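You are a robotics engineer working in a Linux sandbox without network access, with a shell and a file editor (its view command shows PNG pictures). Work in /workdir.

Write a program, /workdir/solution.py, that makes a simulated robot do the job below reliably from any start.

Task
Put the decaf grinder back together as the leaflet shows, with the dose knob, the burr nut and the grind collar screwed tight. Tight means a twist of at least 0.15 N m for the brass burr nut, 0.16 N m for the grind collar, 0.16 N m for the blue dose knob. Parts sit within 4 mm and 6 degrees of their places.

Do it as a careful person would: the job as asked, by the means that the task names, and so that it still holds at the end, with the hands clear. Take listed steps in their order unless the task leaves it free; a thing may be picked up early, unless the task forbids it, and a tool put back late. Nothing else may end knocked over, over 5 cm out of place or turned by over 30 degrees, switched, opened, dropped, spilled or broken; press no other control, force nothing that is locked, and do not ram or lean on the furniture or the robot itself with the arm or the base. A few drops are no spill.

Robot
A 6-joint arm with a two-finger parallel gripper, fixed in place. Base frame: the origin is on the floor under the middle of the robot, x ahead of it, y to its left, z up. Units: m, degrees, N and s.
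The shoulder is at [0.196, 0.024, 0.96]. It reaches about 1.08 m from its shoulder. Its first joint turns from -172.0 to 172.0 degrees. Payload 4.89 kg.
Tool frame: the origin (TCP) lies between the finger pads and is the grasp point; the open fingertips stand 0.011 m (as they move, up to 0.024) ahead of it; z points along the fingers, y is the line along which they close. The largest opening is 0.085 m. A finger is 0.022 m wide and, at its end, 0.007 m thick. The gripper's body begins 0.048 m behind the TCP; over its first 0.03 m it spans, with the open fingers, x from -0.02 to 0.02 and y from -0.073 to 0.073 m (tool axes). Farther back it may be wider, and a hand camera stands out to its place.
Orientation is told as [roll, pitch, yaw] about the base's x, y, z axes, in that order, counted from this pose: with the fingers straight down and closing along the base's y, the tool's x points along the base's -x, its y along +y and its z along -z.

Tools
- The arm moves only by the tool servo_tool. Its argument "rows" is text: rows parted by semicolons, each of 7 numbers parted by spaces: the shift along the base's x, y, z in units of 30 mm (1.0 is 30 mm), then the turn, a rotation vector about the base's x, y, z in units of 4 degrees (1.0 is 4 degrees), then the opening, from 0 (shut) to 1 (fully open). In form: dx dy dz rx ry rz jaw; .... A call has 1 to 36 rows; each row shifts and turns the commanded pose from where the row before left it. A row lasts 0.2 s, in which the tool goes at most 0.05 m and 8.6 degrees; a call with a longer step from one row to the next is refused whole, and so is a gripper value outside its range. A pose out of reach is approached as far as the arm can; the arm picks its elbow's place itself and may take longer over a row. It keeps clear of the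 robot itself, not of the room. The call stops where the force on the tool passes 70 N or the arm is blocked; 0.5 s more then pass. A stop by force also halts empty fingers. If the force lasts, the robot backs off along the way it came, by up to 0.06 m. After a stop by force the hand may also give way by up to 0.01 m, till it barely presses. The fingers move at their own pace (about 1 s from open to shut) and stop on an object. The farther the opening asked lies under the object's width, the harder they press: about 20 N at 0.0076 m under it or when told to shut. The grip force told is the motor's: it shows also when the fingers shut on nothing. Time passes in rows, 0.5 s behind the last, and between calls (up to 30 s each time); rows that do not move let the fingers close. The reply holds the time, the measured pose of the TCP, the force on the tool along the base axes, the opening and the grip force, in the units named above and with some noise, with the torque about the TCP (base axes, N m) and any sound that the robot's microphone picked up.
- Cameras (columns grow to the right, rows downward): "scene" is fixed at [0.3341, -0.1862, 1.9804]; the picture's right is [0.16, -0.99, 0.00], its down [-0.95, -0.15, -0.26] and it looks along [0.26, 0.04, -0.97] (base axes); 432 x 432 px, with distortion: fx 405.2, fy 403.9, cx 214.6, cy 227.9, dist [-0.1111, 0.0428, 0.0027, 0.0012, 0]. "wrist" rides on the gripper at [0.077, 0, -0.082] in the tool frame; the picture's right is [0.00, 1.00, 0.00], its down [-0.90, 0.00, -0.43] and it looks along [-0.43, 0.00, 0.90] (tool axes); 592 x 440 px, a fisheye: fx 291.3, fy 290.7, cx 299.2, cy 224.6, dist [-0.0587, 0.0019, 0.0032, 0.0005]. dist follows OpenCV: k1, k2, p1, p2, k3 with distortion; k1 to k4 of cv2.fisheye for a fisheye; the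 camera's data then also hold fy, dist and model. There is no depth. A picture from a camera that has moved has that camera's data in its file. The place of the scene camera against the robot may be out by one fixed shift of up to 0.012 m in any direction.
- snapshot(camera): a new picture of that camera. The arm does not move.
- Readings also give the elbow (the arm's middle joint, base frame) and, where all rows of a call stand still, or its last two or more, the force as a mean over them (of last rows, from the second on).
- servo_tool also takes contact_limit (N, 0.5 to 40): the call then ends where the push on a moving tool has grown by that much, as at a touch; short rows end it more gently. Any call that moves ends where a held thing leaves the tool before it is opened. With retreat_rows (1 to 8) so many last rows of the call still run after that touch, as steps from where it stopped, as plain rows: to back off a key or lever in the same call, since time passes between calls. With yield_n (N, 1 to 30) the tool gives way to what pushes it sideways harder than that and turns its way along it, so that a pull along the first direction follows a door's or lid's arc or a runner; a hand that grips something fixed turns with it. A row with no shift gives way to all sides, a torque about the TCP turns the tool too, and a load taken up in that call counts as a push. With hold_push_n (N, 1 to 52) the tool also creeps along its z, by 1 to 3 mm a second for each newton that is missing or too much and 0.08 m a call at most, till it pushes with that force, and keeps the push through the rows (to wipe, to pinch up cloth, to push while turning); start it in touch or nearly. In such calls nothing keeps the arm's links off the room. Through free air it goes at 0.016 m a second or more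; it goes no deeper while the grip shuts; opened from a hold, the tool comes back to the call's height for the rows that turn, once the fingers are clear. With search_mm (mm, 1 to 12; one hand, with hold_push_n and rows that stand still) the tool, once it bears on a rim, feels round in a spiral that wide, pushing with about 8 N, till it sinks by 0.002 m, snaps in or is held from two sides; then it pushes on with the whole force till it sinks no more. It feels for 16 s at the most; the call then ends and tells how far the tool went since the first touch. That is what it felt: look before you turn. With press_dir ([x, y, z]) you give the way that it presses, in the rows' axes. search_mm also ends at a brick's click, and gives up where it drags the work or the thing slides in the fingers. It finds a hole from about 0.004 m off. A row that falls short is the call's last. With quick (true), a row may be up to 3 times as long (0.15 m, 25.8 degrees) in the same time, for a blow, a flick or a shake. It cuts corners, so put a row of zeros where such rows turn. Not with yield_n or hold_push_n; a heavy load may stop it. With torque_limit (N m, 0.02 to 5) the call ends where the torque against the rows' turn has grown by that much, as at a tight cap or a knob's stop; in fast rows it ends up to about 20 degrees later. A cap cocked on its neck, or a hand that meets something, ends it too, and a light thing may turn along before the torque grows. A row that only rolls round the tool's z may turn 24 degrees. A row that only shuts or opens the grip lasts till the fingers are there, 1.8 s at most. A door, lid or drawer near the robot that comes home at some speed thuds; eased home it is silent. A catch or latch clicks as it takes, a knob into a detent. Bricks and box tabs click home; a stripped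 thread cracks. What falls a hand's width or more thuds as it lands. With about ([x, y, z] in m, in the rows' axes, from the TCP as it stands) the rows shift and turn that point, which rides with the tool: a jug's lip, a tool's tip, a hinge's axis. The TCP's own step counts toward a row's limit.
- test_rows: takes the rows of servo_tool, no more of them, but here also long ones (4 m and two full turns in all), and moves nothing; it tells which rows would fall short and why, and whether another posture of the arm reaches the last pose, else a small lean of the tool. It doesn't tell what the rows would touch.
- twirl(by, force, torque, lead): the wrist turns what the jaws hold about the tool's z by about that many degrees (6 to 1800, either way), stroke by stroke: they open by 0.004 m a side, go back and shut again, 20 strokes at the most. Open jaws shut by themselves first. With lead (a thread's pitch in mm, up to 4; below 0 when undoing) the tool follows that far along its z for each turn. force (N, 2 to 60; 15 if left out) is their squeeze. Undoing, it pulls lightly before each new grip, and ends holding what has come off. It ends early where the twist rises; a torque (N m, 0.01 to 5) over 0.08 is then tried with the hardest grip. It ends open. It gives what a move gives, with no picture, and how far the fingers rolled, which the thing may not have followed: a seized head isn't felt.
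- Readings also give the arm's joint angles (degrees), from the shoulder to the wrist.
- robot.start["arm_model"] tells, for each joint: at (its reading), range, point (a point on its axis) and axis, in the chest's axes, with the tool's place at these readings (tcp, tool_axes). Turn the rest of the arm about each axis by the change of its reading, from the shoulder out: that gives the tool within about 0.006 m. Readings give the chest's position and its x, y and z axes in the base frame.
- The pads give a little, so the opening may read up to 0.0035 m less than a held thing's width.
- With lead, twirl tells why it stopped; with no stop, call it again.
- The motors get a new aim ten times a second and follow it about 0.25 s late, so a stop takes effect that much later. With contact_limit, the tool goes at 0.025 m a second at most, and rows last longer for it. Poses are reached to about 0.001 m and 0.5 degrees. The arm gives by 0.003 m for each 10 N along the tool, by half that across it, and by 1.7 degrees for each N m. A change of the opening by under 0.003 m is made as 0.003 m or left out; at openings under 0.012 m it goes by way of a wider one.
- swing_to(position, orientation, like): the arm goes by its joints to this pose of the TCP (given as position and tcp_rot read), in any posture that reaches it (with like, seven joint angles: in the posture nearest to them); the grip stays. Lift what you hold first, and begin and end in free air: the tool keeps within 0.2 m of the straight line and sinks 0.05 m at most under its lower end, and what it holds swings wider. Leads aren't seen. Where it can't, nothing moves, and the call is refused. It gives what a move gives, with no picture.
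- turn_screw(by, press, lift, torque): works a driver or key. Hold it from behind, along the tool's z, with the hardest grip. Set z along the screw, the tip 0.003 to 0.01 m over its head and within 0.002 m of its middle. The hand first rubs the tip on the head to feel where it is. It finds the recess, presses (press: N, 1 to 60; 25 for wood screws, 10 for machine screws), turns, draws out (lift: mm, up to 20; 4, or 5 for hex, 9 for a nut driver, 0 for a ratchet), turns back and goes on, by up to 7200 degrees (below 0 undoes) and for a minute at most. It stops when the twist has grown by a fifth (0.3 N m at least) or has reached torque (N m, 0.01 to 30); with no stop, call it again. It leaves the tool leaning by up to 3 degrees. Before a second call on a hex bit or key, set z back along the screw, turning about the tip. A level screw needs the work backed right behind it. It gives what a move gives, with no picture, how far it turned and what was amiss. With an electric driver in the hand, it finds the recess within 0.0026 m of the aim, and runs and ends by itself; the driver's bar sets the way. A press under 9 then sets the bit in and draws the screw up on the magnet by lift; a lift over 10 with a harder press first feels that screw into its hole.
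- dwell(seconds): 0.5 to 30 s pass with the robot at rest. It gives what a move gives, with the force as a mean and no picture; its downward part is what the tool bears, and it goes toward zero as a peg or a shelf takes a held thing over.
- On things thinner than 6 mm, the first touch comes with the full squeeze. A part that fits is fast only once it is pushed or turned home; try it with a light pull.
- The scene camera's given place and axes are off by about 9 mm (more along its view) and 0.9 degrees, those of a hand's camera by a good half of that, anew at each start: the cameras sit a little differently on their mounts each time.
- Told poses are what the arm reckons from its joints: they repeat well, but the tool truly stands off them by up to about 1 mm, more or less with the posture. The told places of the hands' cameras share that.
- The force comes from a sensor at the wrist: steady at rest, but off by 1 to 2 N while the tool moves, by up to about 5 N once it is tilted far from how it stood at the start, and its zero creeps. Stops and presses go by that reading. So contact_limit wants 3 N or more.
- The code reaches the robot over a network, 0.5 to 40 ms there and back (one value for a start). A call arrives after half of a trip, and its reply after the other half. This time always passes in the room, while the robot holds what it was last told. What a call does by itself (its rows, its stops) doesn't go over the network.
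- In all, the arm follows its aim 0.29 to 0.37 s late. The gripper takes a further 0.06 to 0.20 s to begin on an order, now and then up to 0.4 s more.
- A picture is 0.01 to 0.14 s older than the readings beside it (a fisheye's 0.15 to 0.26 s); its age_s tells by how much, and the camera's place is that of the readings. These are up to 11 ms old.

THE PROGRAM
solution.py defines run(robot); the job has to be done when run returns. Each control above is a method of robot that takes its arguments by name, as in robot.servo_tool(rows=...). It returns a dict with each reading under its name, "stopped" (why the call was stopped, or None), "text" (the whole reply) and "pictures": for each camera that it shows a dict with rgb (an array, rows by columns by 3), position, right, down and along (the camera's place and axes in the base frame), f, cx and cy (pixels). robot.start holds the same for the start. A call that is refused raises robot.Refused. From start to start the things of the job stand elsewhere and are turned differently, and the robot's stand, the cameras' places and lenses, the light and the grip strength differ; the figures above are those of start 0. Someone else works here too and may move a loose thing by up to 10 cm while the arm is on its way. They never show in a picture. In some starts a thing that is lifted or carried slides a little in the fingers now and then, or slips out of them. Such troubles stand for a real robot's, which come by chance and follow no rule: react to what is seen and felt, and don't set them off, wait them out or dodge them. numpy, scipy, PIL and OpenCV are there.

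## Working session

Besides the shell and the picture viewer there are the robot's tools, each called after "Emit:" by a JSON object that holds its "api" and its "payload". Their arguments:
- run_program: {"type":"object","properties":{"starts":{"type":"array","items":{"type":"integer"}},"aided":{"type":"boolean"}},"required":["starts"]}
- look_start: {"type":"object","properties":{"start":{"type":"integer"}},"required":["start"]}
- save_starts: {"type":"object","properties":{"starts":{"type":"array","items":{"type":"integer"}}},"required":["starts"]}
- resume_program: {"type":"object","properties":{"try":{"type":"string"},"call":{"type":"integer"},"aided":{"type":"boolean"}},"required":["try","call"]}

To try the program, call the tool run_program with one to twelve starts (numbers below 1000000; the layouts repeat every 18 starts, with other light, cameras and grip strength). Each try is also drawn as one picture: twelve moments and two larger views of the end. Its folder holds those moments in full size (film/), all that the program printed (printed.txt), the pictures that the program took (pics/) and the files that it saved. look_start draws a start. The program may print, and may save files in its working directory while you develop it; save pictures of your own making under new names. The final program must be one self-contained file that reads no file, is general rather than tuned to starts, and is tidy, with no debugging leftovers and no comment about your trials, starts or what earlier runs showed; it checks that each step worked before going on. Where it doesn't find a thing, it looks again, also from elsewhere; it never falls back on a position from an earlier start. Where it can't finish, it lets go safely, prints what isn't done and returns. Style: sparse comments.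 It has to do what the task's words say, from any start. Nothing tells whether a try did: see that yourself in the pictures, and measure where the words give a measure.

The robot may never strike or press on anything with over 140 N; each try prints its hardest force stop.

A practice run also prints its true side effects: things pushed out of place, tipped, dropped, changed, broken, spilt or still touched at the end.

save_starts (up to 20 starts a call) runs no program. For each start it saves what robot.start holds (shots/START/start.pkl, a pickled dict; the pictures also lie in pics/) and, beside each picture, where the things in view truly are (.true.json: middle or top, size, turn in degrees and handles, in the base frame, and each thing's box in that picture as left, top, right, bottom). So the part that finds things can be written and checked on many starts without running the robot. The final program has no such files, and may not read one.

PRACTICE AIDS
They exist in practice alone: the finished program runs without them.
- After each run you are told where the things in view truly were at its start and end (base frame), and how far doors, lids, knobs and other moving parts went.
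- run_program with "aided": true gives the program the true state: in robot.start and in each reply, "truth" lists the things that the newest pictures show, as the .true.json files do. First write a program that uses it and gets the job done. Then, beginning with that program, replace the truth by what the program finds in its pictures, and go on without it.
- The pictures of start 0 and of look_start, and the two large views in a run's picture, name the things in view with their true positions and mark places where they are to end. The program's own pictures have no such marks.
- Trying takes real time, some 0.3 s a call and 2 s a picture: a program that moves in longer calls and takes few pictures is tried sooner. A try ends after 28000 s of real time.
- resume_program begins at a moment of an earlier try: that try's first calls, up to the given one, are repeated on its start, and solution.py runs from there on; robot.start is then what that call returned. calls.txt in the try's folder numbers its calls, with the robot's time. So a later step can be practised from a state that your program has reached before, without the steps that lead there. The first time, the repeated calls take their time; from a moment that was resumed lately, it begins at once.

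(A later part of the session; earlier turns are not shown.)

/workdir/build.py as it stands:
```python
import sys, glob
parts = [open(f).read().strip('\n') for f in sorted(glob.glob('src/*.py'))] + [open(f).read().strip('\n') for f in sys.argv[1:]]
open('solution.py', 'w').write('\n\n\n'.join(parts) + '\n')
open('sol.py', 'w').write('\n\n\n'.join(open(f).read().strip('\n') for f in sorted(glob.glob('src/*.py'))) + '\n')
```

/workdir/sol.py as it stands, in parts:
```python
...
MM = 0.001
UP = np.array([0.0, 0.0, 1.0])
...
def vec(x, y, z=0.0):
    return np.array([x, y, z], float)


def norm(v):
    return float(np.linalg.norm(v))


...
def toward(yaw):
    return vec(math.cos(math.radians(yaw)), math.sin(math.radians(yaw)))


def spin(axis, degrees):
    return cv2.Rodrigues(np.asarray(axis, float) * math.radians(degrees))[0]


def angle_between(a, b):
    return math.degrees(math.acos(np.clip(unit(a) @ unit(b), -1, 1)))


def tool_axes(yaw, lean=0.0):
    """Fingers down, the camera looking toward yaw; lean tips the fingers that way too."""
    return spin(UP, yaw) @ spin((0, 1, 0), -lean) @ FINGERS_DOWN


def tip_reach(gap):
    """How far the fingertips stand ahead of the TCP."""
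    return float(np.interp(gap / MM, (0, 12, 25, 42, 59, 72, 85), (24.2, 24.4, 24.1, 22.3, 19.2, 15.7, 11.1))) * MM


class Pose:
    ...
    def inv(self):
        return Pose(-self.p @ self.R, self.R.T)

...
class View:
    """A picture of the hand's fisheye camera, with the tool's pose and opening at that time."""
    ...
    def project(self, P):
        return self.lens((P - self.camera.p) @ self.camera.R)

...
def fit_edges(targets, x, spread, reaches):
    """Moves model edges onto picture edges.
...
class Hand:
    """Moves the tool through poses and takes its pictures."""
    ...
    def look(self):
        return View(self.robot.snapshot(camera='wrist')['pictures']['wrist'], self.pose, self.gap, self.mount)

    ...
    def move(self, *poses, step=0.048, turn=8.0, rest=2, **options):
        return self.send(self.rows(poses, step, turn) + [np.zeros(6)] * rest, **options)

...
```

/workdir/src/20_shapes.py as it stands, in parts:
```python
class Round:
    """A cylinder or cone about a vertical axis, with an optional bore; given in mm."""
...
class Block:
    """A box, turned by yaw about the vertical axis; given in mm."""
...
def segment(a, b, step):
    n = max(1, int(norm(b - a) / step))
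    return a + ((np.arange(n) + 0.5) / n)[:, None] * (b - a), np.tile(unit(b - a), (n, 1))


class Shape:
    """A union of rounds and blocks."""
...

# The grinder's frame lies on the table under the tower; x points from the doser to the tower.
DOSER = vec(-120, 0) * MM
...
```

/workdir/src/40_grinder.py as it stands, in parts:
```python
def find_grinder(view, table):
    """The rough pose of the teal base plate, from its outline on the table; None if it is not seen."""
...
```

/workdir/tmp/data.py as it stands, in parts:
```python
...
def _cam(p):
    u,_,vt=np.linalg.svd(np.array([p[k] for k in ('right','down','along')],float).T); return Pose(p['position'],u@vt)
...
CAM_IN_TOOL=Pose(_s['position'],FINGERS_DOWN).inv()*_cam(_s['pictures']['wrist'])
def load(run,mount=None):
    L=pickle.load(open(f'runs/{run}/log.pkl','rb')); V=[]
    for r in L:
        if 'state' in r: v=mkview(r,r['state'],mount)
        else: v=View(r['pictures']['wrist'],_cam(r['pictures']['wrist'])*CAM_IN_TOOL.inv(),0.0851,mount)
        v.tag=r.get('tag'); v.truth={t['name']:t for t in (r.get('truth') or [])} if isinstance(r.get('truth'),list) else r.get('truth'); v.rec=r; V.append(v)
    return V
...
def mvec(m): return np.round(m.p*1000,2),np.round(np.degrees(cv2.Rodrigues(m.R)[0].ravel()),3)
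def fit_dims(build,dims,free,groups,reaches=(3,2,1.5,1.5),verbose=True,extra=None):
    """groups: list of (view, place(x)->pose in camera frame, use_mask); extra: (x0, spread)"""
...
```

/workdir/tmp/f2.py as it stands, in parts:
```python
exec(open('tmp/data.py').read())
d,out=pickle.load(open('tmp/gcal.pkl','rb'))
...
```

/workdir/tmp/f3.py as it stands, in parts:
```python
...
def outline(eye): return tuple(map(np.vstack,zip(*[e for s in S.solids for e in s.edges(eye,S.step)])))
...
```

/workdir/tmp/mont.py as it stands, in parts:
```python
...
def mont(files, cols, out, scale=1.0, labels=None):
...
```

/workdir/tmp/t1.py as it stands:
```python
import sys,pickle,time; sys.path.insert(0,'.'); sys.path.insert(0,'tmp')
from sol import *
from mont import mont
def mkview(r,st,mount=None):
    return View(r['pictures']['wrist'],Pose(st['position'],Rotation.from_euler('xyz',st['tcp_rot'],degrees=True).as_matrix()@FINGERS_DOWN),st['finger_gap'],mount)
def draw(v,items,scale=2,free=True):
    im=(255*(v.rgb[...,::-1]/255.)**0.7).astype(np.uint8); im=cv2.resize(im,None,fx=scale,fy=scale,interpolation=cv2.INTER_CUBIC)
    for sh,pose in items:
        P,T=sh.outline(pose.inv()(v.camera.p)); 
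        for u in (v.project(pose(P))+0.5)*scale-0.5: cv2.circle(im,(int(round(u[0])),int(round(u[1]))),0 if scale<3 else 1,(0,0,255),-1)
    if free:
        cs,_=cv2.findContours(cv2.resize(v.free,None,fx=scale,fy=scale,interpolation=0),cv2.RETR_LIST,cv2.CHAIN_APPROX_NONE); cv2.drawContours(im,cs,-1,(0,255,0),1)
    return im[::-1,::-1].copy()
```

```bash
cd /workdir; python3 - <<'E'
import re
s=open('src/20_shapes.py').read()
i=s.index("# The grinder's frame")
s=s[:i]+'''def pad_edges(gap):
    """The edges of the finger pads that the camera sees against the background, in the tool frame."""
    half, tip = gap / MM / 2, tip_reach(gap) / MM
    ends = [((-11, half + 0.3, tip - 34), (-11, half + 0.3, tip - 5)), ((-7, half, tip), (7, half, tip)),
            ((10, half + 1, tip - 1.8), (10, half + 6, tip - 1.8)), ((11, half + 6.8, tip - 34), (11, half + 6.8, tip - 3))]
    lines = [segment(vec(*a) * (MM, s * MM, MM), vec(*b) * (MM, s * MM, MM), 1.5 * MM) for a, b in ends for s in (-1, 1)]
    return tuple(map(np.vstack, zip(*lines)))


# The grinder's frame lies on the table under the tower; x points from the doser to the tower.
DOSER = vec(-120, 0) * MM
BOSS = vec(0, -69) * MM
POSTS = [toward(a) * 44 * MM for a in (0, 120, 240)]
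GRINDER = Shape(
    Block((-170, 143.5), (-74, 74), (6, 15)),
    Block((55, 128), (-40, 40), (15, 45)),
    Block((-80, -50), (-22, 22), (72, 92)),
    Block((-69.5, -52), (-13.5, 13.5), (128, 150.5)),
    Block((-168, -66), (-50, -46), (15, 19)),
    Block((-168, -66), (46, 50), (15, 19)),
    Round(15, 168, 56),
    Round(168, 171, 53.4),
    Round(171, 187.5, 53.4, bore=35.1),
    Round(171, 207, 3.5),
    Round(146, 172, 9, bore=3.6, at=(0, -69)),
    Round(84.5, 95, 47, at=(-120, 0)),
    Round(95, 108.3, 42.2, bore=40.2, at=(-120, 0)),
    Round(95, 147, 3.7, at=(-120, 0)),
    *[Round(187.5, 210.5, 2, at=p[:2] / MM) for p in POSTS], step=4)
'''
open('src/20_shapes.py','w').write(s)
s=open('tmp/data.py').read()
s=s.replace("""        if 'state' in r: v=mkview(r,r['state'],mount)
        else: v=View(r['pictures']['wrist'],_cam(r['pictures']['wrist'])*CAM_IN_TOOL.inv(),0.0851,mount)""","""        v=View(r['pictures']['wrist'],_cam(r['pictures']['wrist'])*CAM_IN_TOOL.inv(),r['state']['finger_gap'] if 'state' in r else 0.0851,mount)""")
open('tmp/data.py','w').write(s)
E
python3 build.py dev/collect.py; cat > tmp/g2.py <<'E'
exec(open('tmp/data.py').read())
runs=['004_start0','007_start1','007_start6','007_start15']
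class Sc(Pose):
    def __init__(s,p,f): s.p,s.R,s.f=p.p,p.R,f
    def __call__(s,P):
        Q=Pose.__call__(s,P); r=np.hypot(Q[...,0],Q[...,1]); t=np.arctan2(r,Q[...,2]); t2=t*(1+s.f[0]+s.f[1]*t*t)
        return np.stack([Q[...,0]/r*np.sin(t2),Q[...,1]/r*np.sin(t2),np.cos(t2)],-1)
for n,run in enumerate(runs):
    V=load(run)
    if n==0: g=Pose((0.72,-0.1,0.74)); U=V[:15]
    else: g=find_grinder(V[0],0.74); U=[v for v in V if v.tag=='cal']
    def mount(x): return Pose(x[4:7],cv2.Rodrigues(x[7:10])[0])
    def pose(x,g=g): return Pose(g.p+vec(*x[:3]),spin(UP,x[3])@g.R)
    for zs,fs,fin in ((10,1e-6,1),(10,0.01,1),(0.01,1e-6,1),(0.01,0.01,1),(0.01,1e-6,0)):
        spread=[8*MM,8*MM,zs*MM,3]+[6*MM]*3+[0.01]*3+[fs,fs]
        T=[(v,lambda q,v=v:Sc((v.told*mount(q)).inv()*pose(q),q[10:]),GRINDER.outline,v.free) for v in U]
        if fin: T+=[(v,lambda q,v=v:Sc((v.told*mount(q)).inv()*v.tool,q[10:]),lambda eye,v=v:pad_edges(v.gap),None) for v in U]
        x,share=fit_edges(T,np.zeros(12),spread,(14,12,10,8,6,4,3,2,1.5,1.5))
        print(run,pose(x).p.round(4),round(pose(x).yaw,2),*mvec(mount(x)),x[10:].round(4),round(share,3))
E
python3 tmp/g2.py
```

```text
004_start0 [ 0.7202 -0.0997  0.7399] 0.04 [ 1.04 -6.47 -2.76] [-0.728 -0.193 -0.281] [-0. -0.] 0.681
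004_start0 [ 0.7202 -0.0997  0.7402] 0.04 [ 1.02 -6.6  -2.25] [-0.795 -0.187 -0.283] [-0.0036  0.0011] 0.684
004_start0 [ 0.7202 -0.0997  0.74  ] 0.04 [ 1.04 -6.47 -2.81] [-0.732 -0.192 -0.286] [-0. -0.] 0.684
004_start0 [ 0.7202 -0.0997  0.74  ] 0.04 [ 1.02 -6.6  -2.31] [-0.775 -0.188 -0.285] [-0.0029  0.0013] 0.683
004_start0 [ 0.7202 -0.0997  0.74  ] 0.01 [ 1.56 -6.61 -3.03] [-0.771 -0.288 -0.295] [-0.  0.] 0.658
007_start1 [ 0.5091 -0.5093  0.74  ] -44.87 [-1.56  0.9   6.83] [-0.049  0.578 -0.442] [0. 0.] 0.709
007_start1 [ 0.5091 -0.5094  0.7394] -44.88 [-1.55  1.04  6.23] [ 0.037  0.575 -0.434] [0.003  0.0055] 0.709
007_start1 [ 0.5091 -0.5093  0.74  ] -44.86 [-1.57  0.9   6.84] [-0.049  0.583 -0.449] [0. 0.] 0.712
007_start1 [ 0.5091 -0.5093  0.74  ] -44.87 [-1.56  0.89  6.69] [-0.047  0.576 -0.439] [-0.0009  0.0072] 0.712
007_start1 [ 0.509  -0.5095  0.74  ] -45.04 [-1.66  1.01  6.82] [-0.033  0.559 -0.263] [0. 0.] 0.693
007_start6 [ 0.67   -0.0492  0.7394] 0.14 [-1.18 -0.02 12.42] [-0.427  0.615  0.131] [0. 0.] 0.677
007_start6 [ 0.67   -0.0492  0.7392] 0.11 [-1.14  0.02 12.17] [-0.388  0.6    0.148] [0.0013 0.0025] 0.683
007_start6 [ 0.6699 -0.0491  0.74  ] 0.16 [-1.21  0.02 12.29] [-0.435  0.626  0.12 ] [-0. -0.] 0.68
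007_start6 [ 0.6699 -0.0492  0.74  ] 0.14 [-1.18 -0.14 12.76] [-0.495  0.619  0.136] [-0.0036  0.0034] 0.68
007_start6 [ 0.67  -0.049  0.74 ] 0.31 [-1.27  0.77 12.06] [-0.324  0.673 -0.042] [0. 0.] 0.657
007_start15 [ 6.196e-01 -1.000e-04  7.401e-01] 0.24 [ 0.07 -5.28 10.88] [-0.654 -0.222  0.059] [0. 0.] 0.731
007_start15 [ 6.196e-01 -1.000e-04  7.399e-01] 0.23 [ 0.08 -5.21 10.53] [-0.605 -0.226  0.07 ] [0.0018 0.0028] 0.727
007_start15 [ 6.196e-01 -1.000e-04  7.400e-01] 0.24 [ 0.06 -5.29 10.93] [-0.65  -0.22   0.059] [0. 0.] 0.727
007_start15 [ 6.195e-01 -1.000e-04  7.400e-01] 0.24 [ 0.07 -5.23 10.6 ] [-0.62  -0.223  0.061] [0.0011 0.0029] 0.729
007_start15 [6.196e-01 1.000e-04 7.400e-01] 0.49 [-0.66 -5.19 11.03] [-0.626 -0.038 -0.138] [0. 0.] 0.709
```

```bash
cd /workdir
cat > tmp/p0.py <<'E'
exec(open('tmp/data.py').read())
d,out=pickle.load(open('tmp/gcal.pkl','rb'))
V=load('004_start0',out['004_start0'][1])
T0={t['name']:t for t in json.load(open('shots/0/pics/000_scene.true.json'))['things']}
def crop(v,c,R,size=330,items=(),gamma=0.6):
    u=v.project(np.array(c)); r=R*291/norm(np.array(c)-v.camera.p); s=size/2/r
    M=np.array([[-s,0,size/2+s*u[0]],[0,-s,size/2+s*u[1]]])
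    im=cv2.warpAffine((255*(v.rgb[...,::-1]/255.)**gamma).astype(np.uint8),M,(size,size),flags=cv2.INTER_CUBIC)
    for sh,pose in items:
        P,T=sh.outline(pose.inv()(v.camera.p))
        for q in v.project(pose(P))@M[:,:2].T+M[:,2]: cv2.circle(im,(int(round(q[0])),int(round(q[1]))),1 if size>400 else 0,(0,0,255),-1)
    return im
if __name__=='__main__' and len(sys.argv)>1:
    ims=[]
    for v in V[15:]:
        t=T0.get(v.tag) or dict(centre={'lying':(0.572,0.085,0.746),'spring':(0.51,0.295,0.748)}[v.tag],size=(0.04,))
        ims.append(crop(v,t['centre'],max(t['size'])*0.7+0.004,310))
    mont(ims,6,'tmp/a.png')
E
python3 tmp/p0.py 1
```

```text
(no output)
```

View /workdir/tmp/a.png

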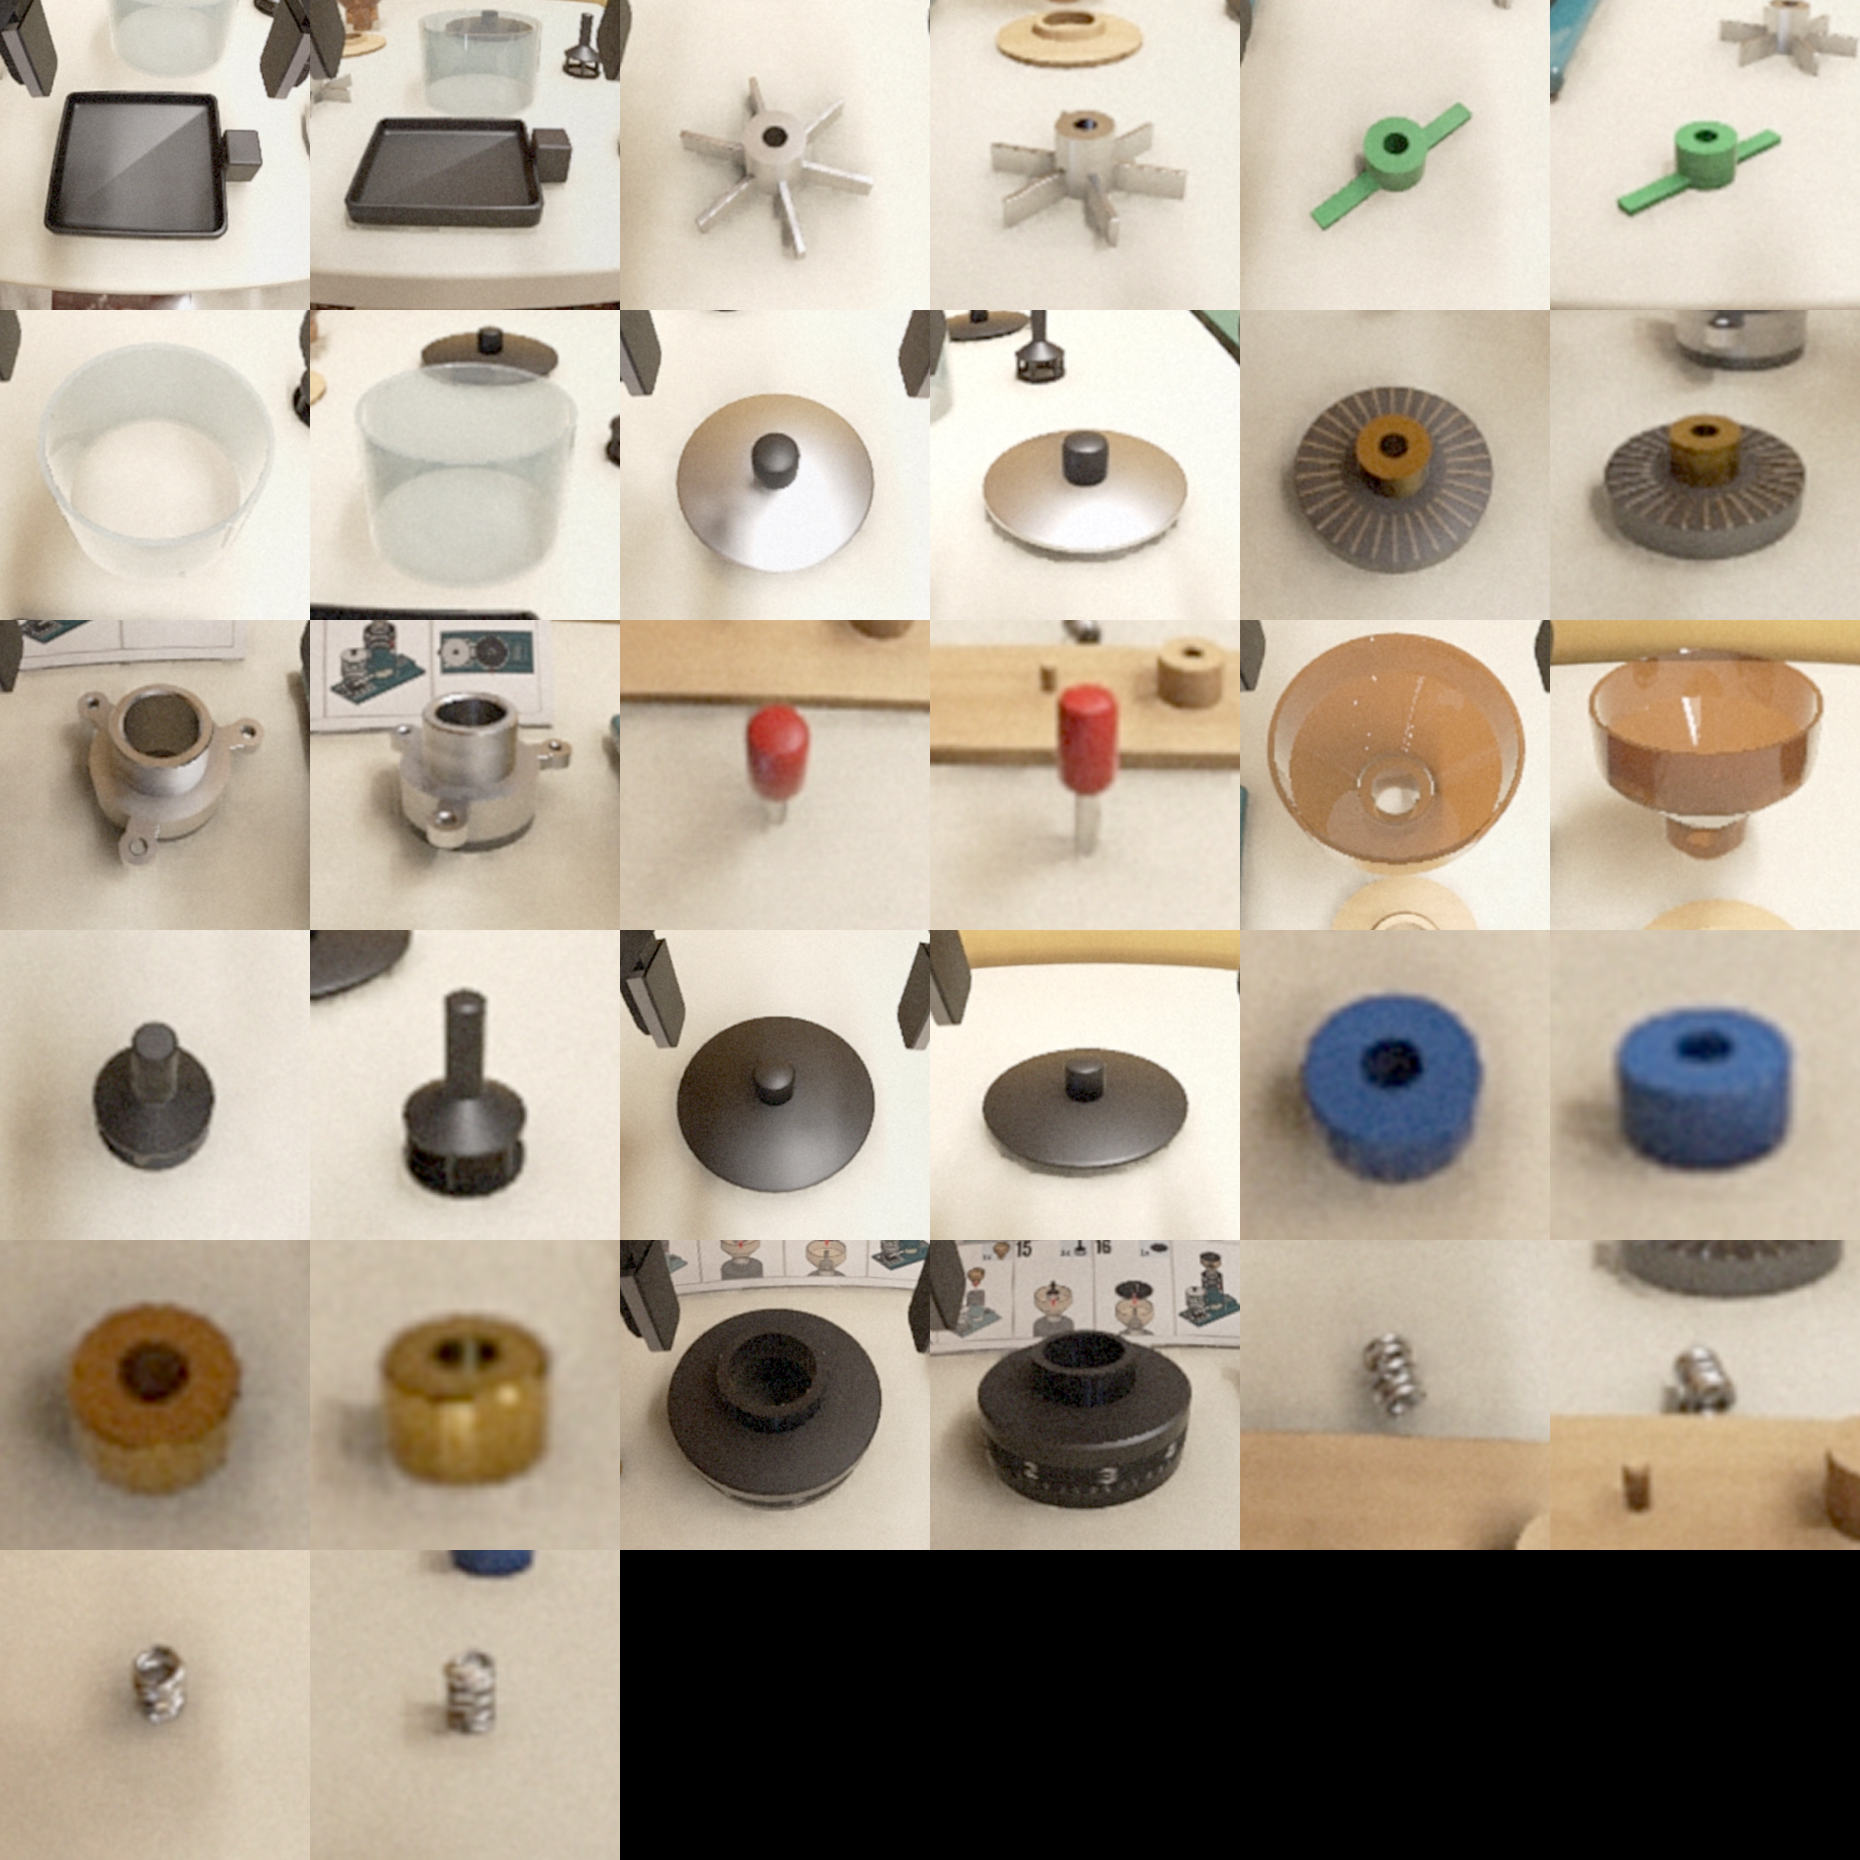

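```bash
cd /workdir; cat > tmp/p1.py <<'E'
import sys; sys.argv=sys.argv[:1]+[a for a in sys.argv[1:]]; ARGS=sys.argv[1:]; sys.argv=sys.argv[:1]
exec(open('tmp/p0.py').read())
def G(d): return type('o',(),d)
def pan(d):
    g=G(d); return Shape(Block((-g.a,g.a),(-g.b,g.b),(0,g.f)),*[Block((-g.a,g.a),(s*g.b,s*(g.b-g.w)),(0,g.h)) for s in(-1,1)],*[Block((s*g.a,s*(g.a-g.w)),(-g.b,g.b),(0,g.h)) for s in(-1,1)],Block((-g.hx1,-g.hx0),(-g.hy,g.hy),(g.hz0,g.hz)))
def star(d):
    g=G(d); return Shape(Round(0,g.h,g.r,bore=g.b),*[Block((-g.R,g.R),(-g.w,g.w),(0,g.vh),a) for a in(0,60,120)],step=1.5)
def sweeper(d):
    g=G(d); return Shape(Round(0,g.h,g.r,bore=g.b),*[Block((s*9,s*g.R),(-g.w,g.w),(g.z0,g.vh)) for s in(-1,1)],step=1.5)
def tube(d):
    g=G(d); return Shape(Round(0,g.h,g.r,bore=g.b),step=1)
def ring(d):
    g=G(d); return Shape(Round(0,g.h,g.r,bore=g.b),clear=True)
def lid(d):
    g=G(d); return Shape(Round(0,g.z0,g.r0),Round(g.z0,g.z1,g.R),Round(g.z1,g.z2,g.R,top=g.r),Round(g.z2,g.h,g.r),step=1.5)
def burr(d):
    g=G(d); return Shape(Round(0,g.z,g.R),Round(g.z,g.z2,g.R,top=g.r),Round(g.z2,g.h,g.r,bore=g.b),step=1.5)
def carrier(d):
    g=G(d); return Shape(Round(0,g.z,g.R,bore=g.b),Round(g.z,g.h,g.r,bore=g.b),*[k for a in(0,120,240) for k in(Round(g.e0,g.e1,g.er,bore=g.eb,at=toward(a)[:2]*g.eR),Block((25,39),(-g.ew,g.ew),(g.e0,g.e1),a))],step=1.5)
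def pin(d):
    g=G(d); return Shape(Round(0,g.z,g.r),Round(g.z,g.h,g.R),step=1)
def hopper(d):
    g=G(d); return Shape(Round(0,g.z0,g.r0),Round(g.z0,g.z1,g.r1),Round(g.z1,g.z2,g.r1,top=g.R,wall=g.w),Round(g.z2,g.h,g.R,wall=g.w))
def guard(d):
    g=G(d); return Shape(Round(0,g.z0,g.R0),Round(g.z0,g.z1,g.R0-2),Round(g.z1,g.z2,g.R,top=g.r),Round(g.z2,g.h,g.r),step=1.5)
def collar(d):
    g=G(d); return Shape(Round(0,g.z0,g.R0),Round(g.z0,g.z,g.R,bore=g.b),Round(g.z,g.h,g.r,bore=g.b))
M={'grounds pan':(pan,dict(a=48,b=45,f=2,w=3,h=14,hx0=48,hx1=66,hy=11,hz0=0,hz=26),90,9),'dosing star':(star,dict(h=26,r=11,b=4.1,R=38,w=1.2,vh=12),0,0),
'green sweeper':(sweeper,dict(h=16,r=11,b=4.1,R=36,w=4,z0=0,vh=3),0,0),'clear doser ring':(ring,dict(h=62,r=47,b=44),0,0),
'silver doser lid':(lid,dict(z0=5,r0=43,z1=7,R=49,z2=13,r=10,h=29),0,0),'black hopper lid':(lid,dict(z0=5,r0=51,z1=7,R=57,z2=13,r=10,h=29),0,0),
'lower burr':(burr,dict(z=10,R=32,z2=13,r=11,h=26,b=4.1),0,0),'upper burr carrier':(carrier,dict(z=26,R=31,b=15,h=54,r=20.5,e0=21,e1=26,er=7,eb=3,eR=44,ew=5),0,0),
'red stop pin':(pin,dict(z=22,r=3,h=46,R=7),0,0),'bean hopper':(hopper,dict(z0=12,r0=13.5,z1=32,r1=20,z2=66,R=55,w=2.5,h=100),0,0),
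'finger guard':(guard,dict(z0=3,R0=19,z1=18,R=20,z2=30,r=6,h=61),0,0),'blue dose knob':(tube,dict(h=13,r=12.3,b=4),0,0),'brass burr nut':(tube,dict(h=13,r=10.3,b=4),0,0),
'grind collar':(collar,dict(z0=28,R0=57,z=38,R=59,b=21.5,h=58,r=27),0,0)}
ims=[]
for name,(b,D,dy,dx) in M.items():
    if ARGS and not any(a in name for a in ARGS): continue
    t=T0[name]; p0=Pose((*t['centre'][:2],0.74),spin(UP,t['yaw']+dy))*Pose((dx*MM,0,0))
    U=[v for v in V if norm(v.camera.p-p0.p)<0.34 and angle_between(p0.p-v.camera.p,v.camera.R[:,2])<45]
    def pose(x): return Pose(p0.p+vec(*x[:2]),spin(UP,x[2])@p0.R)
    print(name,len(U),end=' ')
    d,x=fit_dims(b,D,list(D),[(v,lambda x,v=v:v.camera.inv()*pose(x),True) for v in U],reaches=(4,3,2,1.5,1.5),extra=((0,0,0),(2*MM,2*MM,2 if b in(pan,star,sweeper,carrier) else 1e-3)))
    print('   ',(x[:2]*1000).round(1),x[2].round(1))
    ims+=[crop(v,t['centre'],max(t['size'])*0.7+0.004,310,[(b(d),pose(x))]) for v in V if v.tag==name]
mont(ims,6,'tmp/a.png')
E
time python3 tmp/p1.py
```

```text
grounds pan 8 share 0.59 med 0.46 a=46.05(0.03) b=43.63(0.03) f=0.23(0.07) w=0.08(0.04) h=13.02(0.04) hx0=48.13(0.09) hx1=66.23(0.10) hy=10.27(0.08) hz0=2.10(0.21) hz=24.44(0.12)
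    [0.9 1.8] 0.4
dosing star 9 share 0.75 med 0.31 h=25.94(0.09) r=10.82(0.05) b=3.92(0.12) R=37.92(0.06) w=1.38(0.03) vh=11.85(0.06)
    [0.4 0.3] -0.4
green sweeper 9 share 0.83 med 0.27 h=15.15(0.08) r=10.92(0.04) b=4.10(0.08) R=36.24(0.07) w=4.68(0.03) z0=1.33(0.08) vh=1.32(0.09)
    [ 0.7 -0. ] -0.0
clear doser ring 11 share 0.64 med 0.38 h=62.05(0.05) r=46.73(0.04) b=46.72(0.05)
    [-0.7 -0.2] -0.0
silver doser lid 8 share 0.83 med 0.25 z0=5.45(0.14) r0=43.31(0.29) z1=7.82(0.08) R=48.92(0.04) z2=10.15(0.12) r=10.23(0.04) h=27.80(0.11)
    [0.1 0.2] -0.0
black hopper lid 5 share 0.85 med 0.26 z0=5.17(0.26) r0=50.72(0.35) z1=8.08(0.11) R=56.60(0.05) z2=10.60(0.16) r=10.21(0.07) h=28.24(0.18)
    [0.2 0.5] -0.0
lower burr 11 share 0.87 med 0.25 z=11.52(0.06) R=31.80(0.03) z2=12.04(0.10) r=10.91(0.04) h=25.43(0.08) b=3.99(0.08)
    [0.4 0.5] -0.0
upper burr carrier 9 share 0.30 med 0.74 z=25.06(0.16) R=31.45(0.08) b=14.39(0.09) h=55.20(0.10) r=20.40(0.06) e0=19.32(0.24) e1=25.81(0.13) er=5.54(0.11) eb=4.00(0.17) eR=44.36(0.13) ew=4.78(0.17)
    [ 0.8 -0.6] -0.4
red stop pin 4 share 0.76 med 0.42 z=22.94(0.23) r=2.90(0.08) h=43.83(0.15) R=6.52(0.04)
    [-0.1 -0.2] 0.0
bean hopper 4 share 0.73 med 0.29 z0=12.64(0.30) r0=12.43(0.27) z1=33.89(0.18) r1=22.31(0.13) z2=70.30(0.10) R=54.62(0.07) w=2.81(0.10) h=99.79(0.09)
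    [-0.8 -0.1] -0.0
finger guard 6 share 0.67 med 0.46 z0=0.96(0.17) R0=19.37(0.08) z1=18.94(0.15) R=19.15(0.07) z2=28.94(0.19) r=5.55(0.06) h=59.49(0.20)
    [0.7 0.3] 0.0
blue dose knob 9 share 0.88 med 0.26 h=12.46(0.07) r=11.82(0.03) b=3.94(0.06)
    [0.3 0.1] 0.0
brass burr nut 7 share 0.84 med 0.26 h=12.51(0.11) r=9.75(0.05) b=3.97(0.10)
    [-0.2 -0. ] 0.0
grind collar 10 share 0.72 med 0.49 z0=27.08(0.09) R0=58.64(0.06) z=38.28(0.07) R=58.72(0.05) b=21.11(0.07) h=57.74(0.07) r=26.88(0.06)
    [-0.5  0.8] -0.0
real	0m12.128s
user	0m11.992s
sys	0m0.251s
```

View /workdir/tmp/a.png

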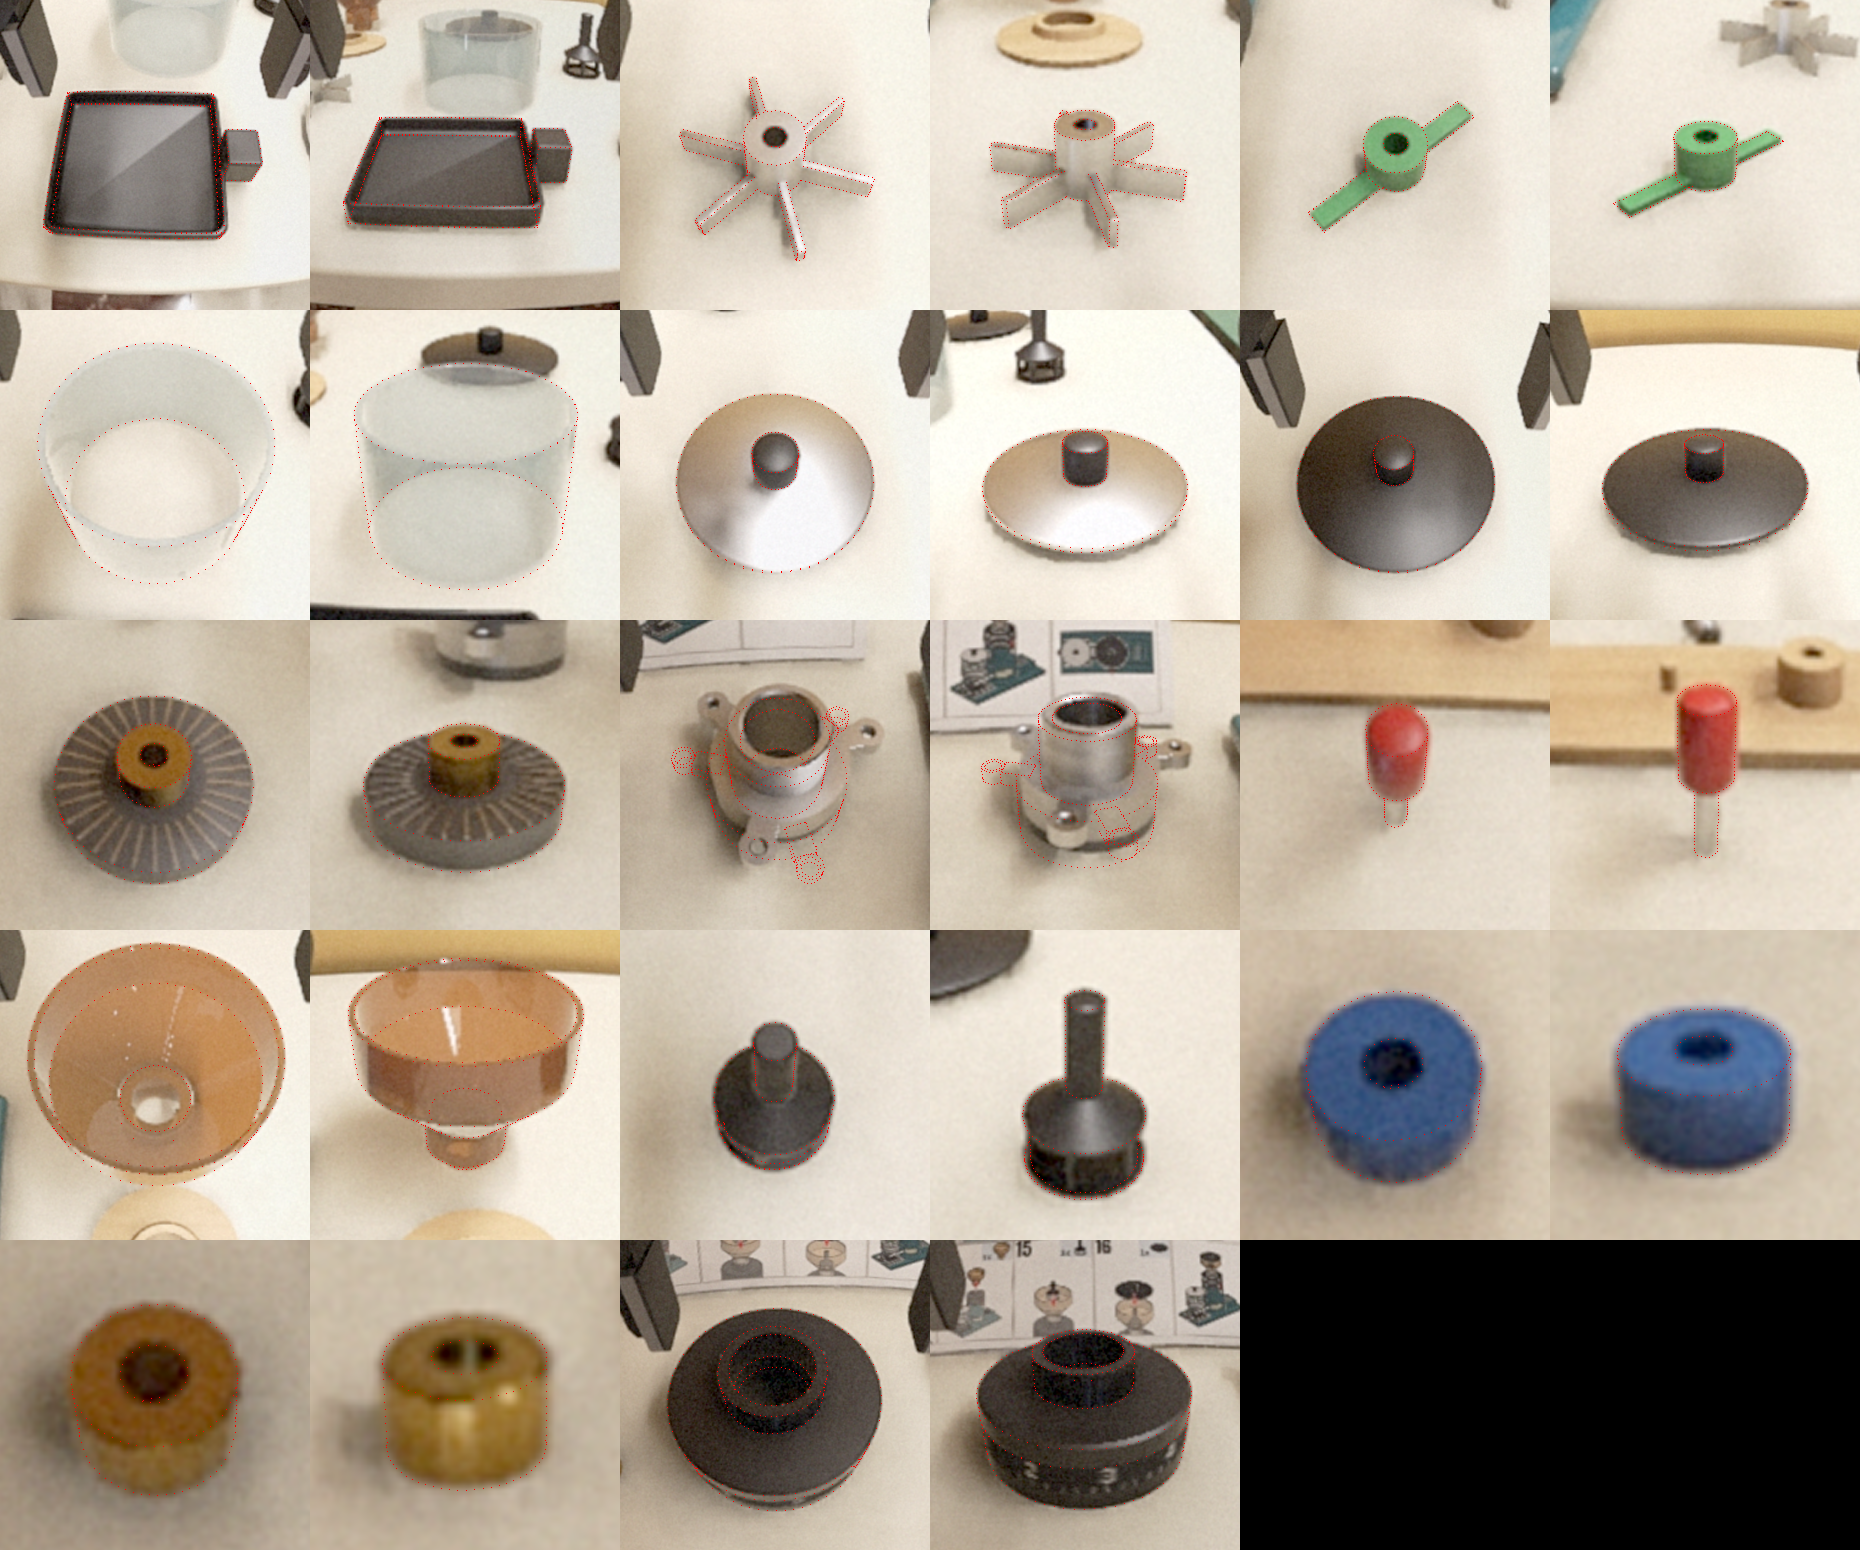

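```bash
cd /workdir; sed -i "s/er=7,eb=3,eR=44,ew=5),0,0)/er=7.5,eb=3,eR=44,ew=5),90,-3)/; s/reaches=(4,3,2,1.5,1.5),extra=((0,0,0),(2\*MM,2\*MM/reaches=(8,6,4,3,2,1.5,1.5),extra=((0,0,0),(5*MM,5*MM/" tmp/p1.py; sed -i "s/0.7+0.004,310,\[(b/0.7+0.004,600,[(b/" tmp/p1.py; sed -i "s/^ims=\[\]/T0['spring']=dict(centre=(0.51,0.295,0.748),yaw=0,size=(0.02,)); M['spring']=(tube,dict(h=16,r=5,b=3.5),0,0)\nims=[]/; s/mont(ims,6/mont(ims,2/" tmp/p1.py; python3 tmp/p1.py carrier spring
```

```text
upper burr carrier 9 share 0.50 med 0.53 z=20.11(0.11) R=31.71(0.07) b=14.78(0.06) h=53.27(0.07) r=14.94(0.05) e0=20.31(0.12) e1=23.94(0.09) er=7.61(0.07) eb=3.20(0.11) eR=44.63(0.09) ew=5.48(0.09)
    [ 6.9 -1.5] -0.5
spring 6 share 0.71 med 0.50 h=14.41(0.13) r=3.99(0.05) b=3.97(0.07)
    [4.2 0.3] -0.0
```

View /workdir/tmp/a.png

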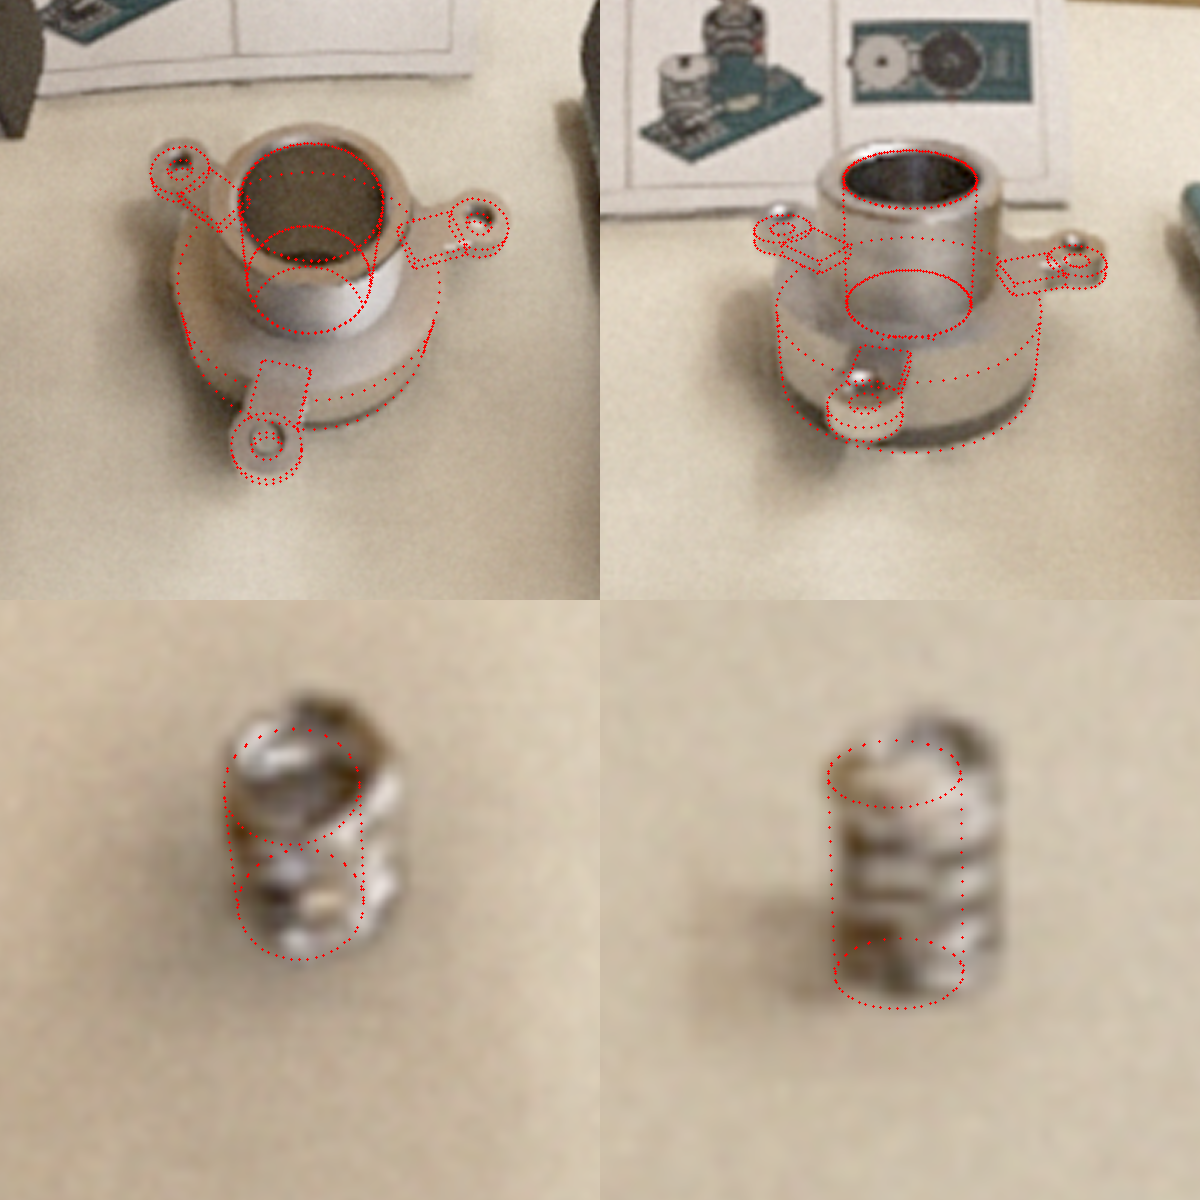

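```bash
cd /workdir; python3 - <<'E'
import pickle,numpy as np,json
s=pickle.load(open('shots/0/start.pkl','rb'))
for k,v in s['arm_model'].items(): print(k,np.round(v,3).tolist() if not isinstance(v,(str,dict)) else v)
print([k for k in s])
tw={0:(.720,-.100),1:(.509,-.509),2:(.81,0),3:(.77,-.05),5:(.72,-.095),6:(.67,-.05),7:(.72,.06),9:(.86,-.06),10:(.78,0),12:(.646,-.366),13:(.825,0),15:(.62,0),16:(.86,-.045),17:(.775,0)}
R={}
for k,t in tw.items():
    a=np.radians(-45 if k in(1,12) else 0); M=np.array([[np.cos(a),np.sin(a)],[-np.sin(a),np.cos(a)]])
    for th in json.load(open(f'shots/{k}/pics/000_scene.true.json'))['things']:
        R.setdefault(th['name'],[]).append([*(M@(np.array(th['centre'][:2])-t)),th['foot_top_z'][0],th['tilt']])
for n,v in R.items():
    v=np.array(v); print(n,len(v),v.min(0).round(3),v.max(0).round(3))
E
cat > dev/collect.py <<'E'
import pickle, time
LOG = []
def _look(self, tag=''):
    r = self.robot.snapshot(camera='wrist')
    LOG.append(dict(pictures=r['pictures'], truth=r.get('truth'), tag=tag, state={k: v for k, v in self.reading.items() if k not in ('truth', 'pictures')}))
    return View(r['pictures']['wrist'], self.pose, self.gap, self.mount)
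Hand.look = _look
def run(robot):
    try: job(robot)
    finally: pickle.dump(LOG, open('log.pkl', 'wb'))
def job(robot):
    h = Hand(robot); t0 = time.time()
    for y in (-0.12, -0.4, 0.15):
        h.move(Pose((0.62, y, 1.2), tool_axes(0)))
        v = h.look('over'); g = find_grinder(v, 0.74)
        if g: break
    V = []
    for p, yaw, lean in (((-60, 0, 300), 90, 0), ((-60, 0, 300), 0, 0), ((-60, 0, 300), -90, 0), ((-130, 0, 260), 0, 20)):
        h.move(g * Pose(vec(*p) * MM, tool_axes(yaw, lean)), rest=3); V.append(h.look('cal'))
    for x, y in ((-170, 130), (-170, 380), (50, 380), (50, 130), (50, -130), (50, -380), (-170, -380), (-170, -130)):
        s = h.move(g * Pose(vec(x, y, 280) * MM, tool_axes(0)), rest=3); h.look('survey')
        if s: print(s)
E
python3 build.py dev/collect.py
```

```text
at [-79.92, -8.38, 0.0, 87.14, 78.8, 90.01, -79.9]
range [[-170.0, 170.0], [-95.0, 112.0], [0.0, 0.0], [2.0, 164.0], [-66.0, 273.0], [-170.0, 170.0], [-175.0, 175.0]]
point [[0.06, 0.0, 0.0], [0.196, 0.024, 0.0], [0.196, 0.024, 0.0], [0.056, 0.062, 0.42], [0.123, -0.316, 0.497], [0.248, -0.294, 0.497], [0.266, -0.393, 0.397]]
axis [[0.0, 0.0, 1.0], [0.985, 0.175, 0.0], [0.0, 0.0, 0.0], [0.985, 0.175, 0.0], [-0.985, -0.175, 0.0], [-0.175, 0.985, -0.001], [-0.0, -0.001, -1.0]]Traceback (most recent call last):
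  File "<stdin>", line 3, in <module>
    return _wrapfunc(a, 'round', decimals=decimals, out=out)
    return _wrapit(obj, method, *args, **kwds)
    result = getattr(arr, method)(*args, **kwds)
numpy._core._exceptions._UFuncOutputCastingError: Cannot cast ufunc 'multiply' output from dtype('float64') to dtype('bool') with casting rule 'same_kind'
```

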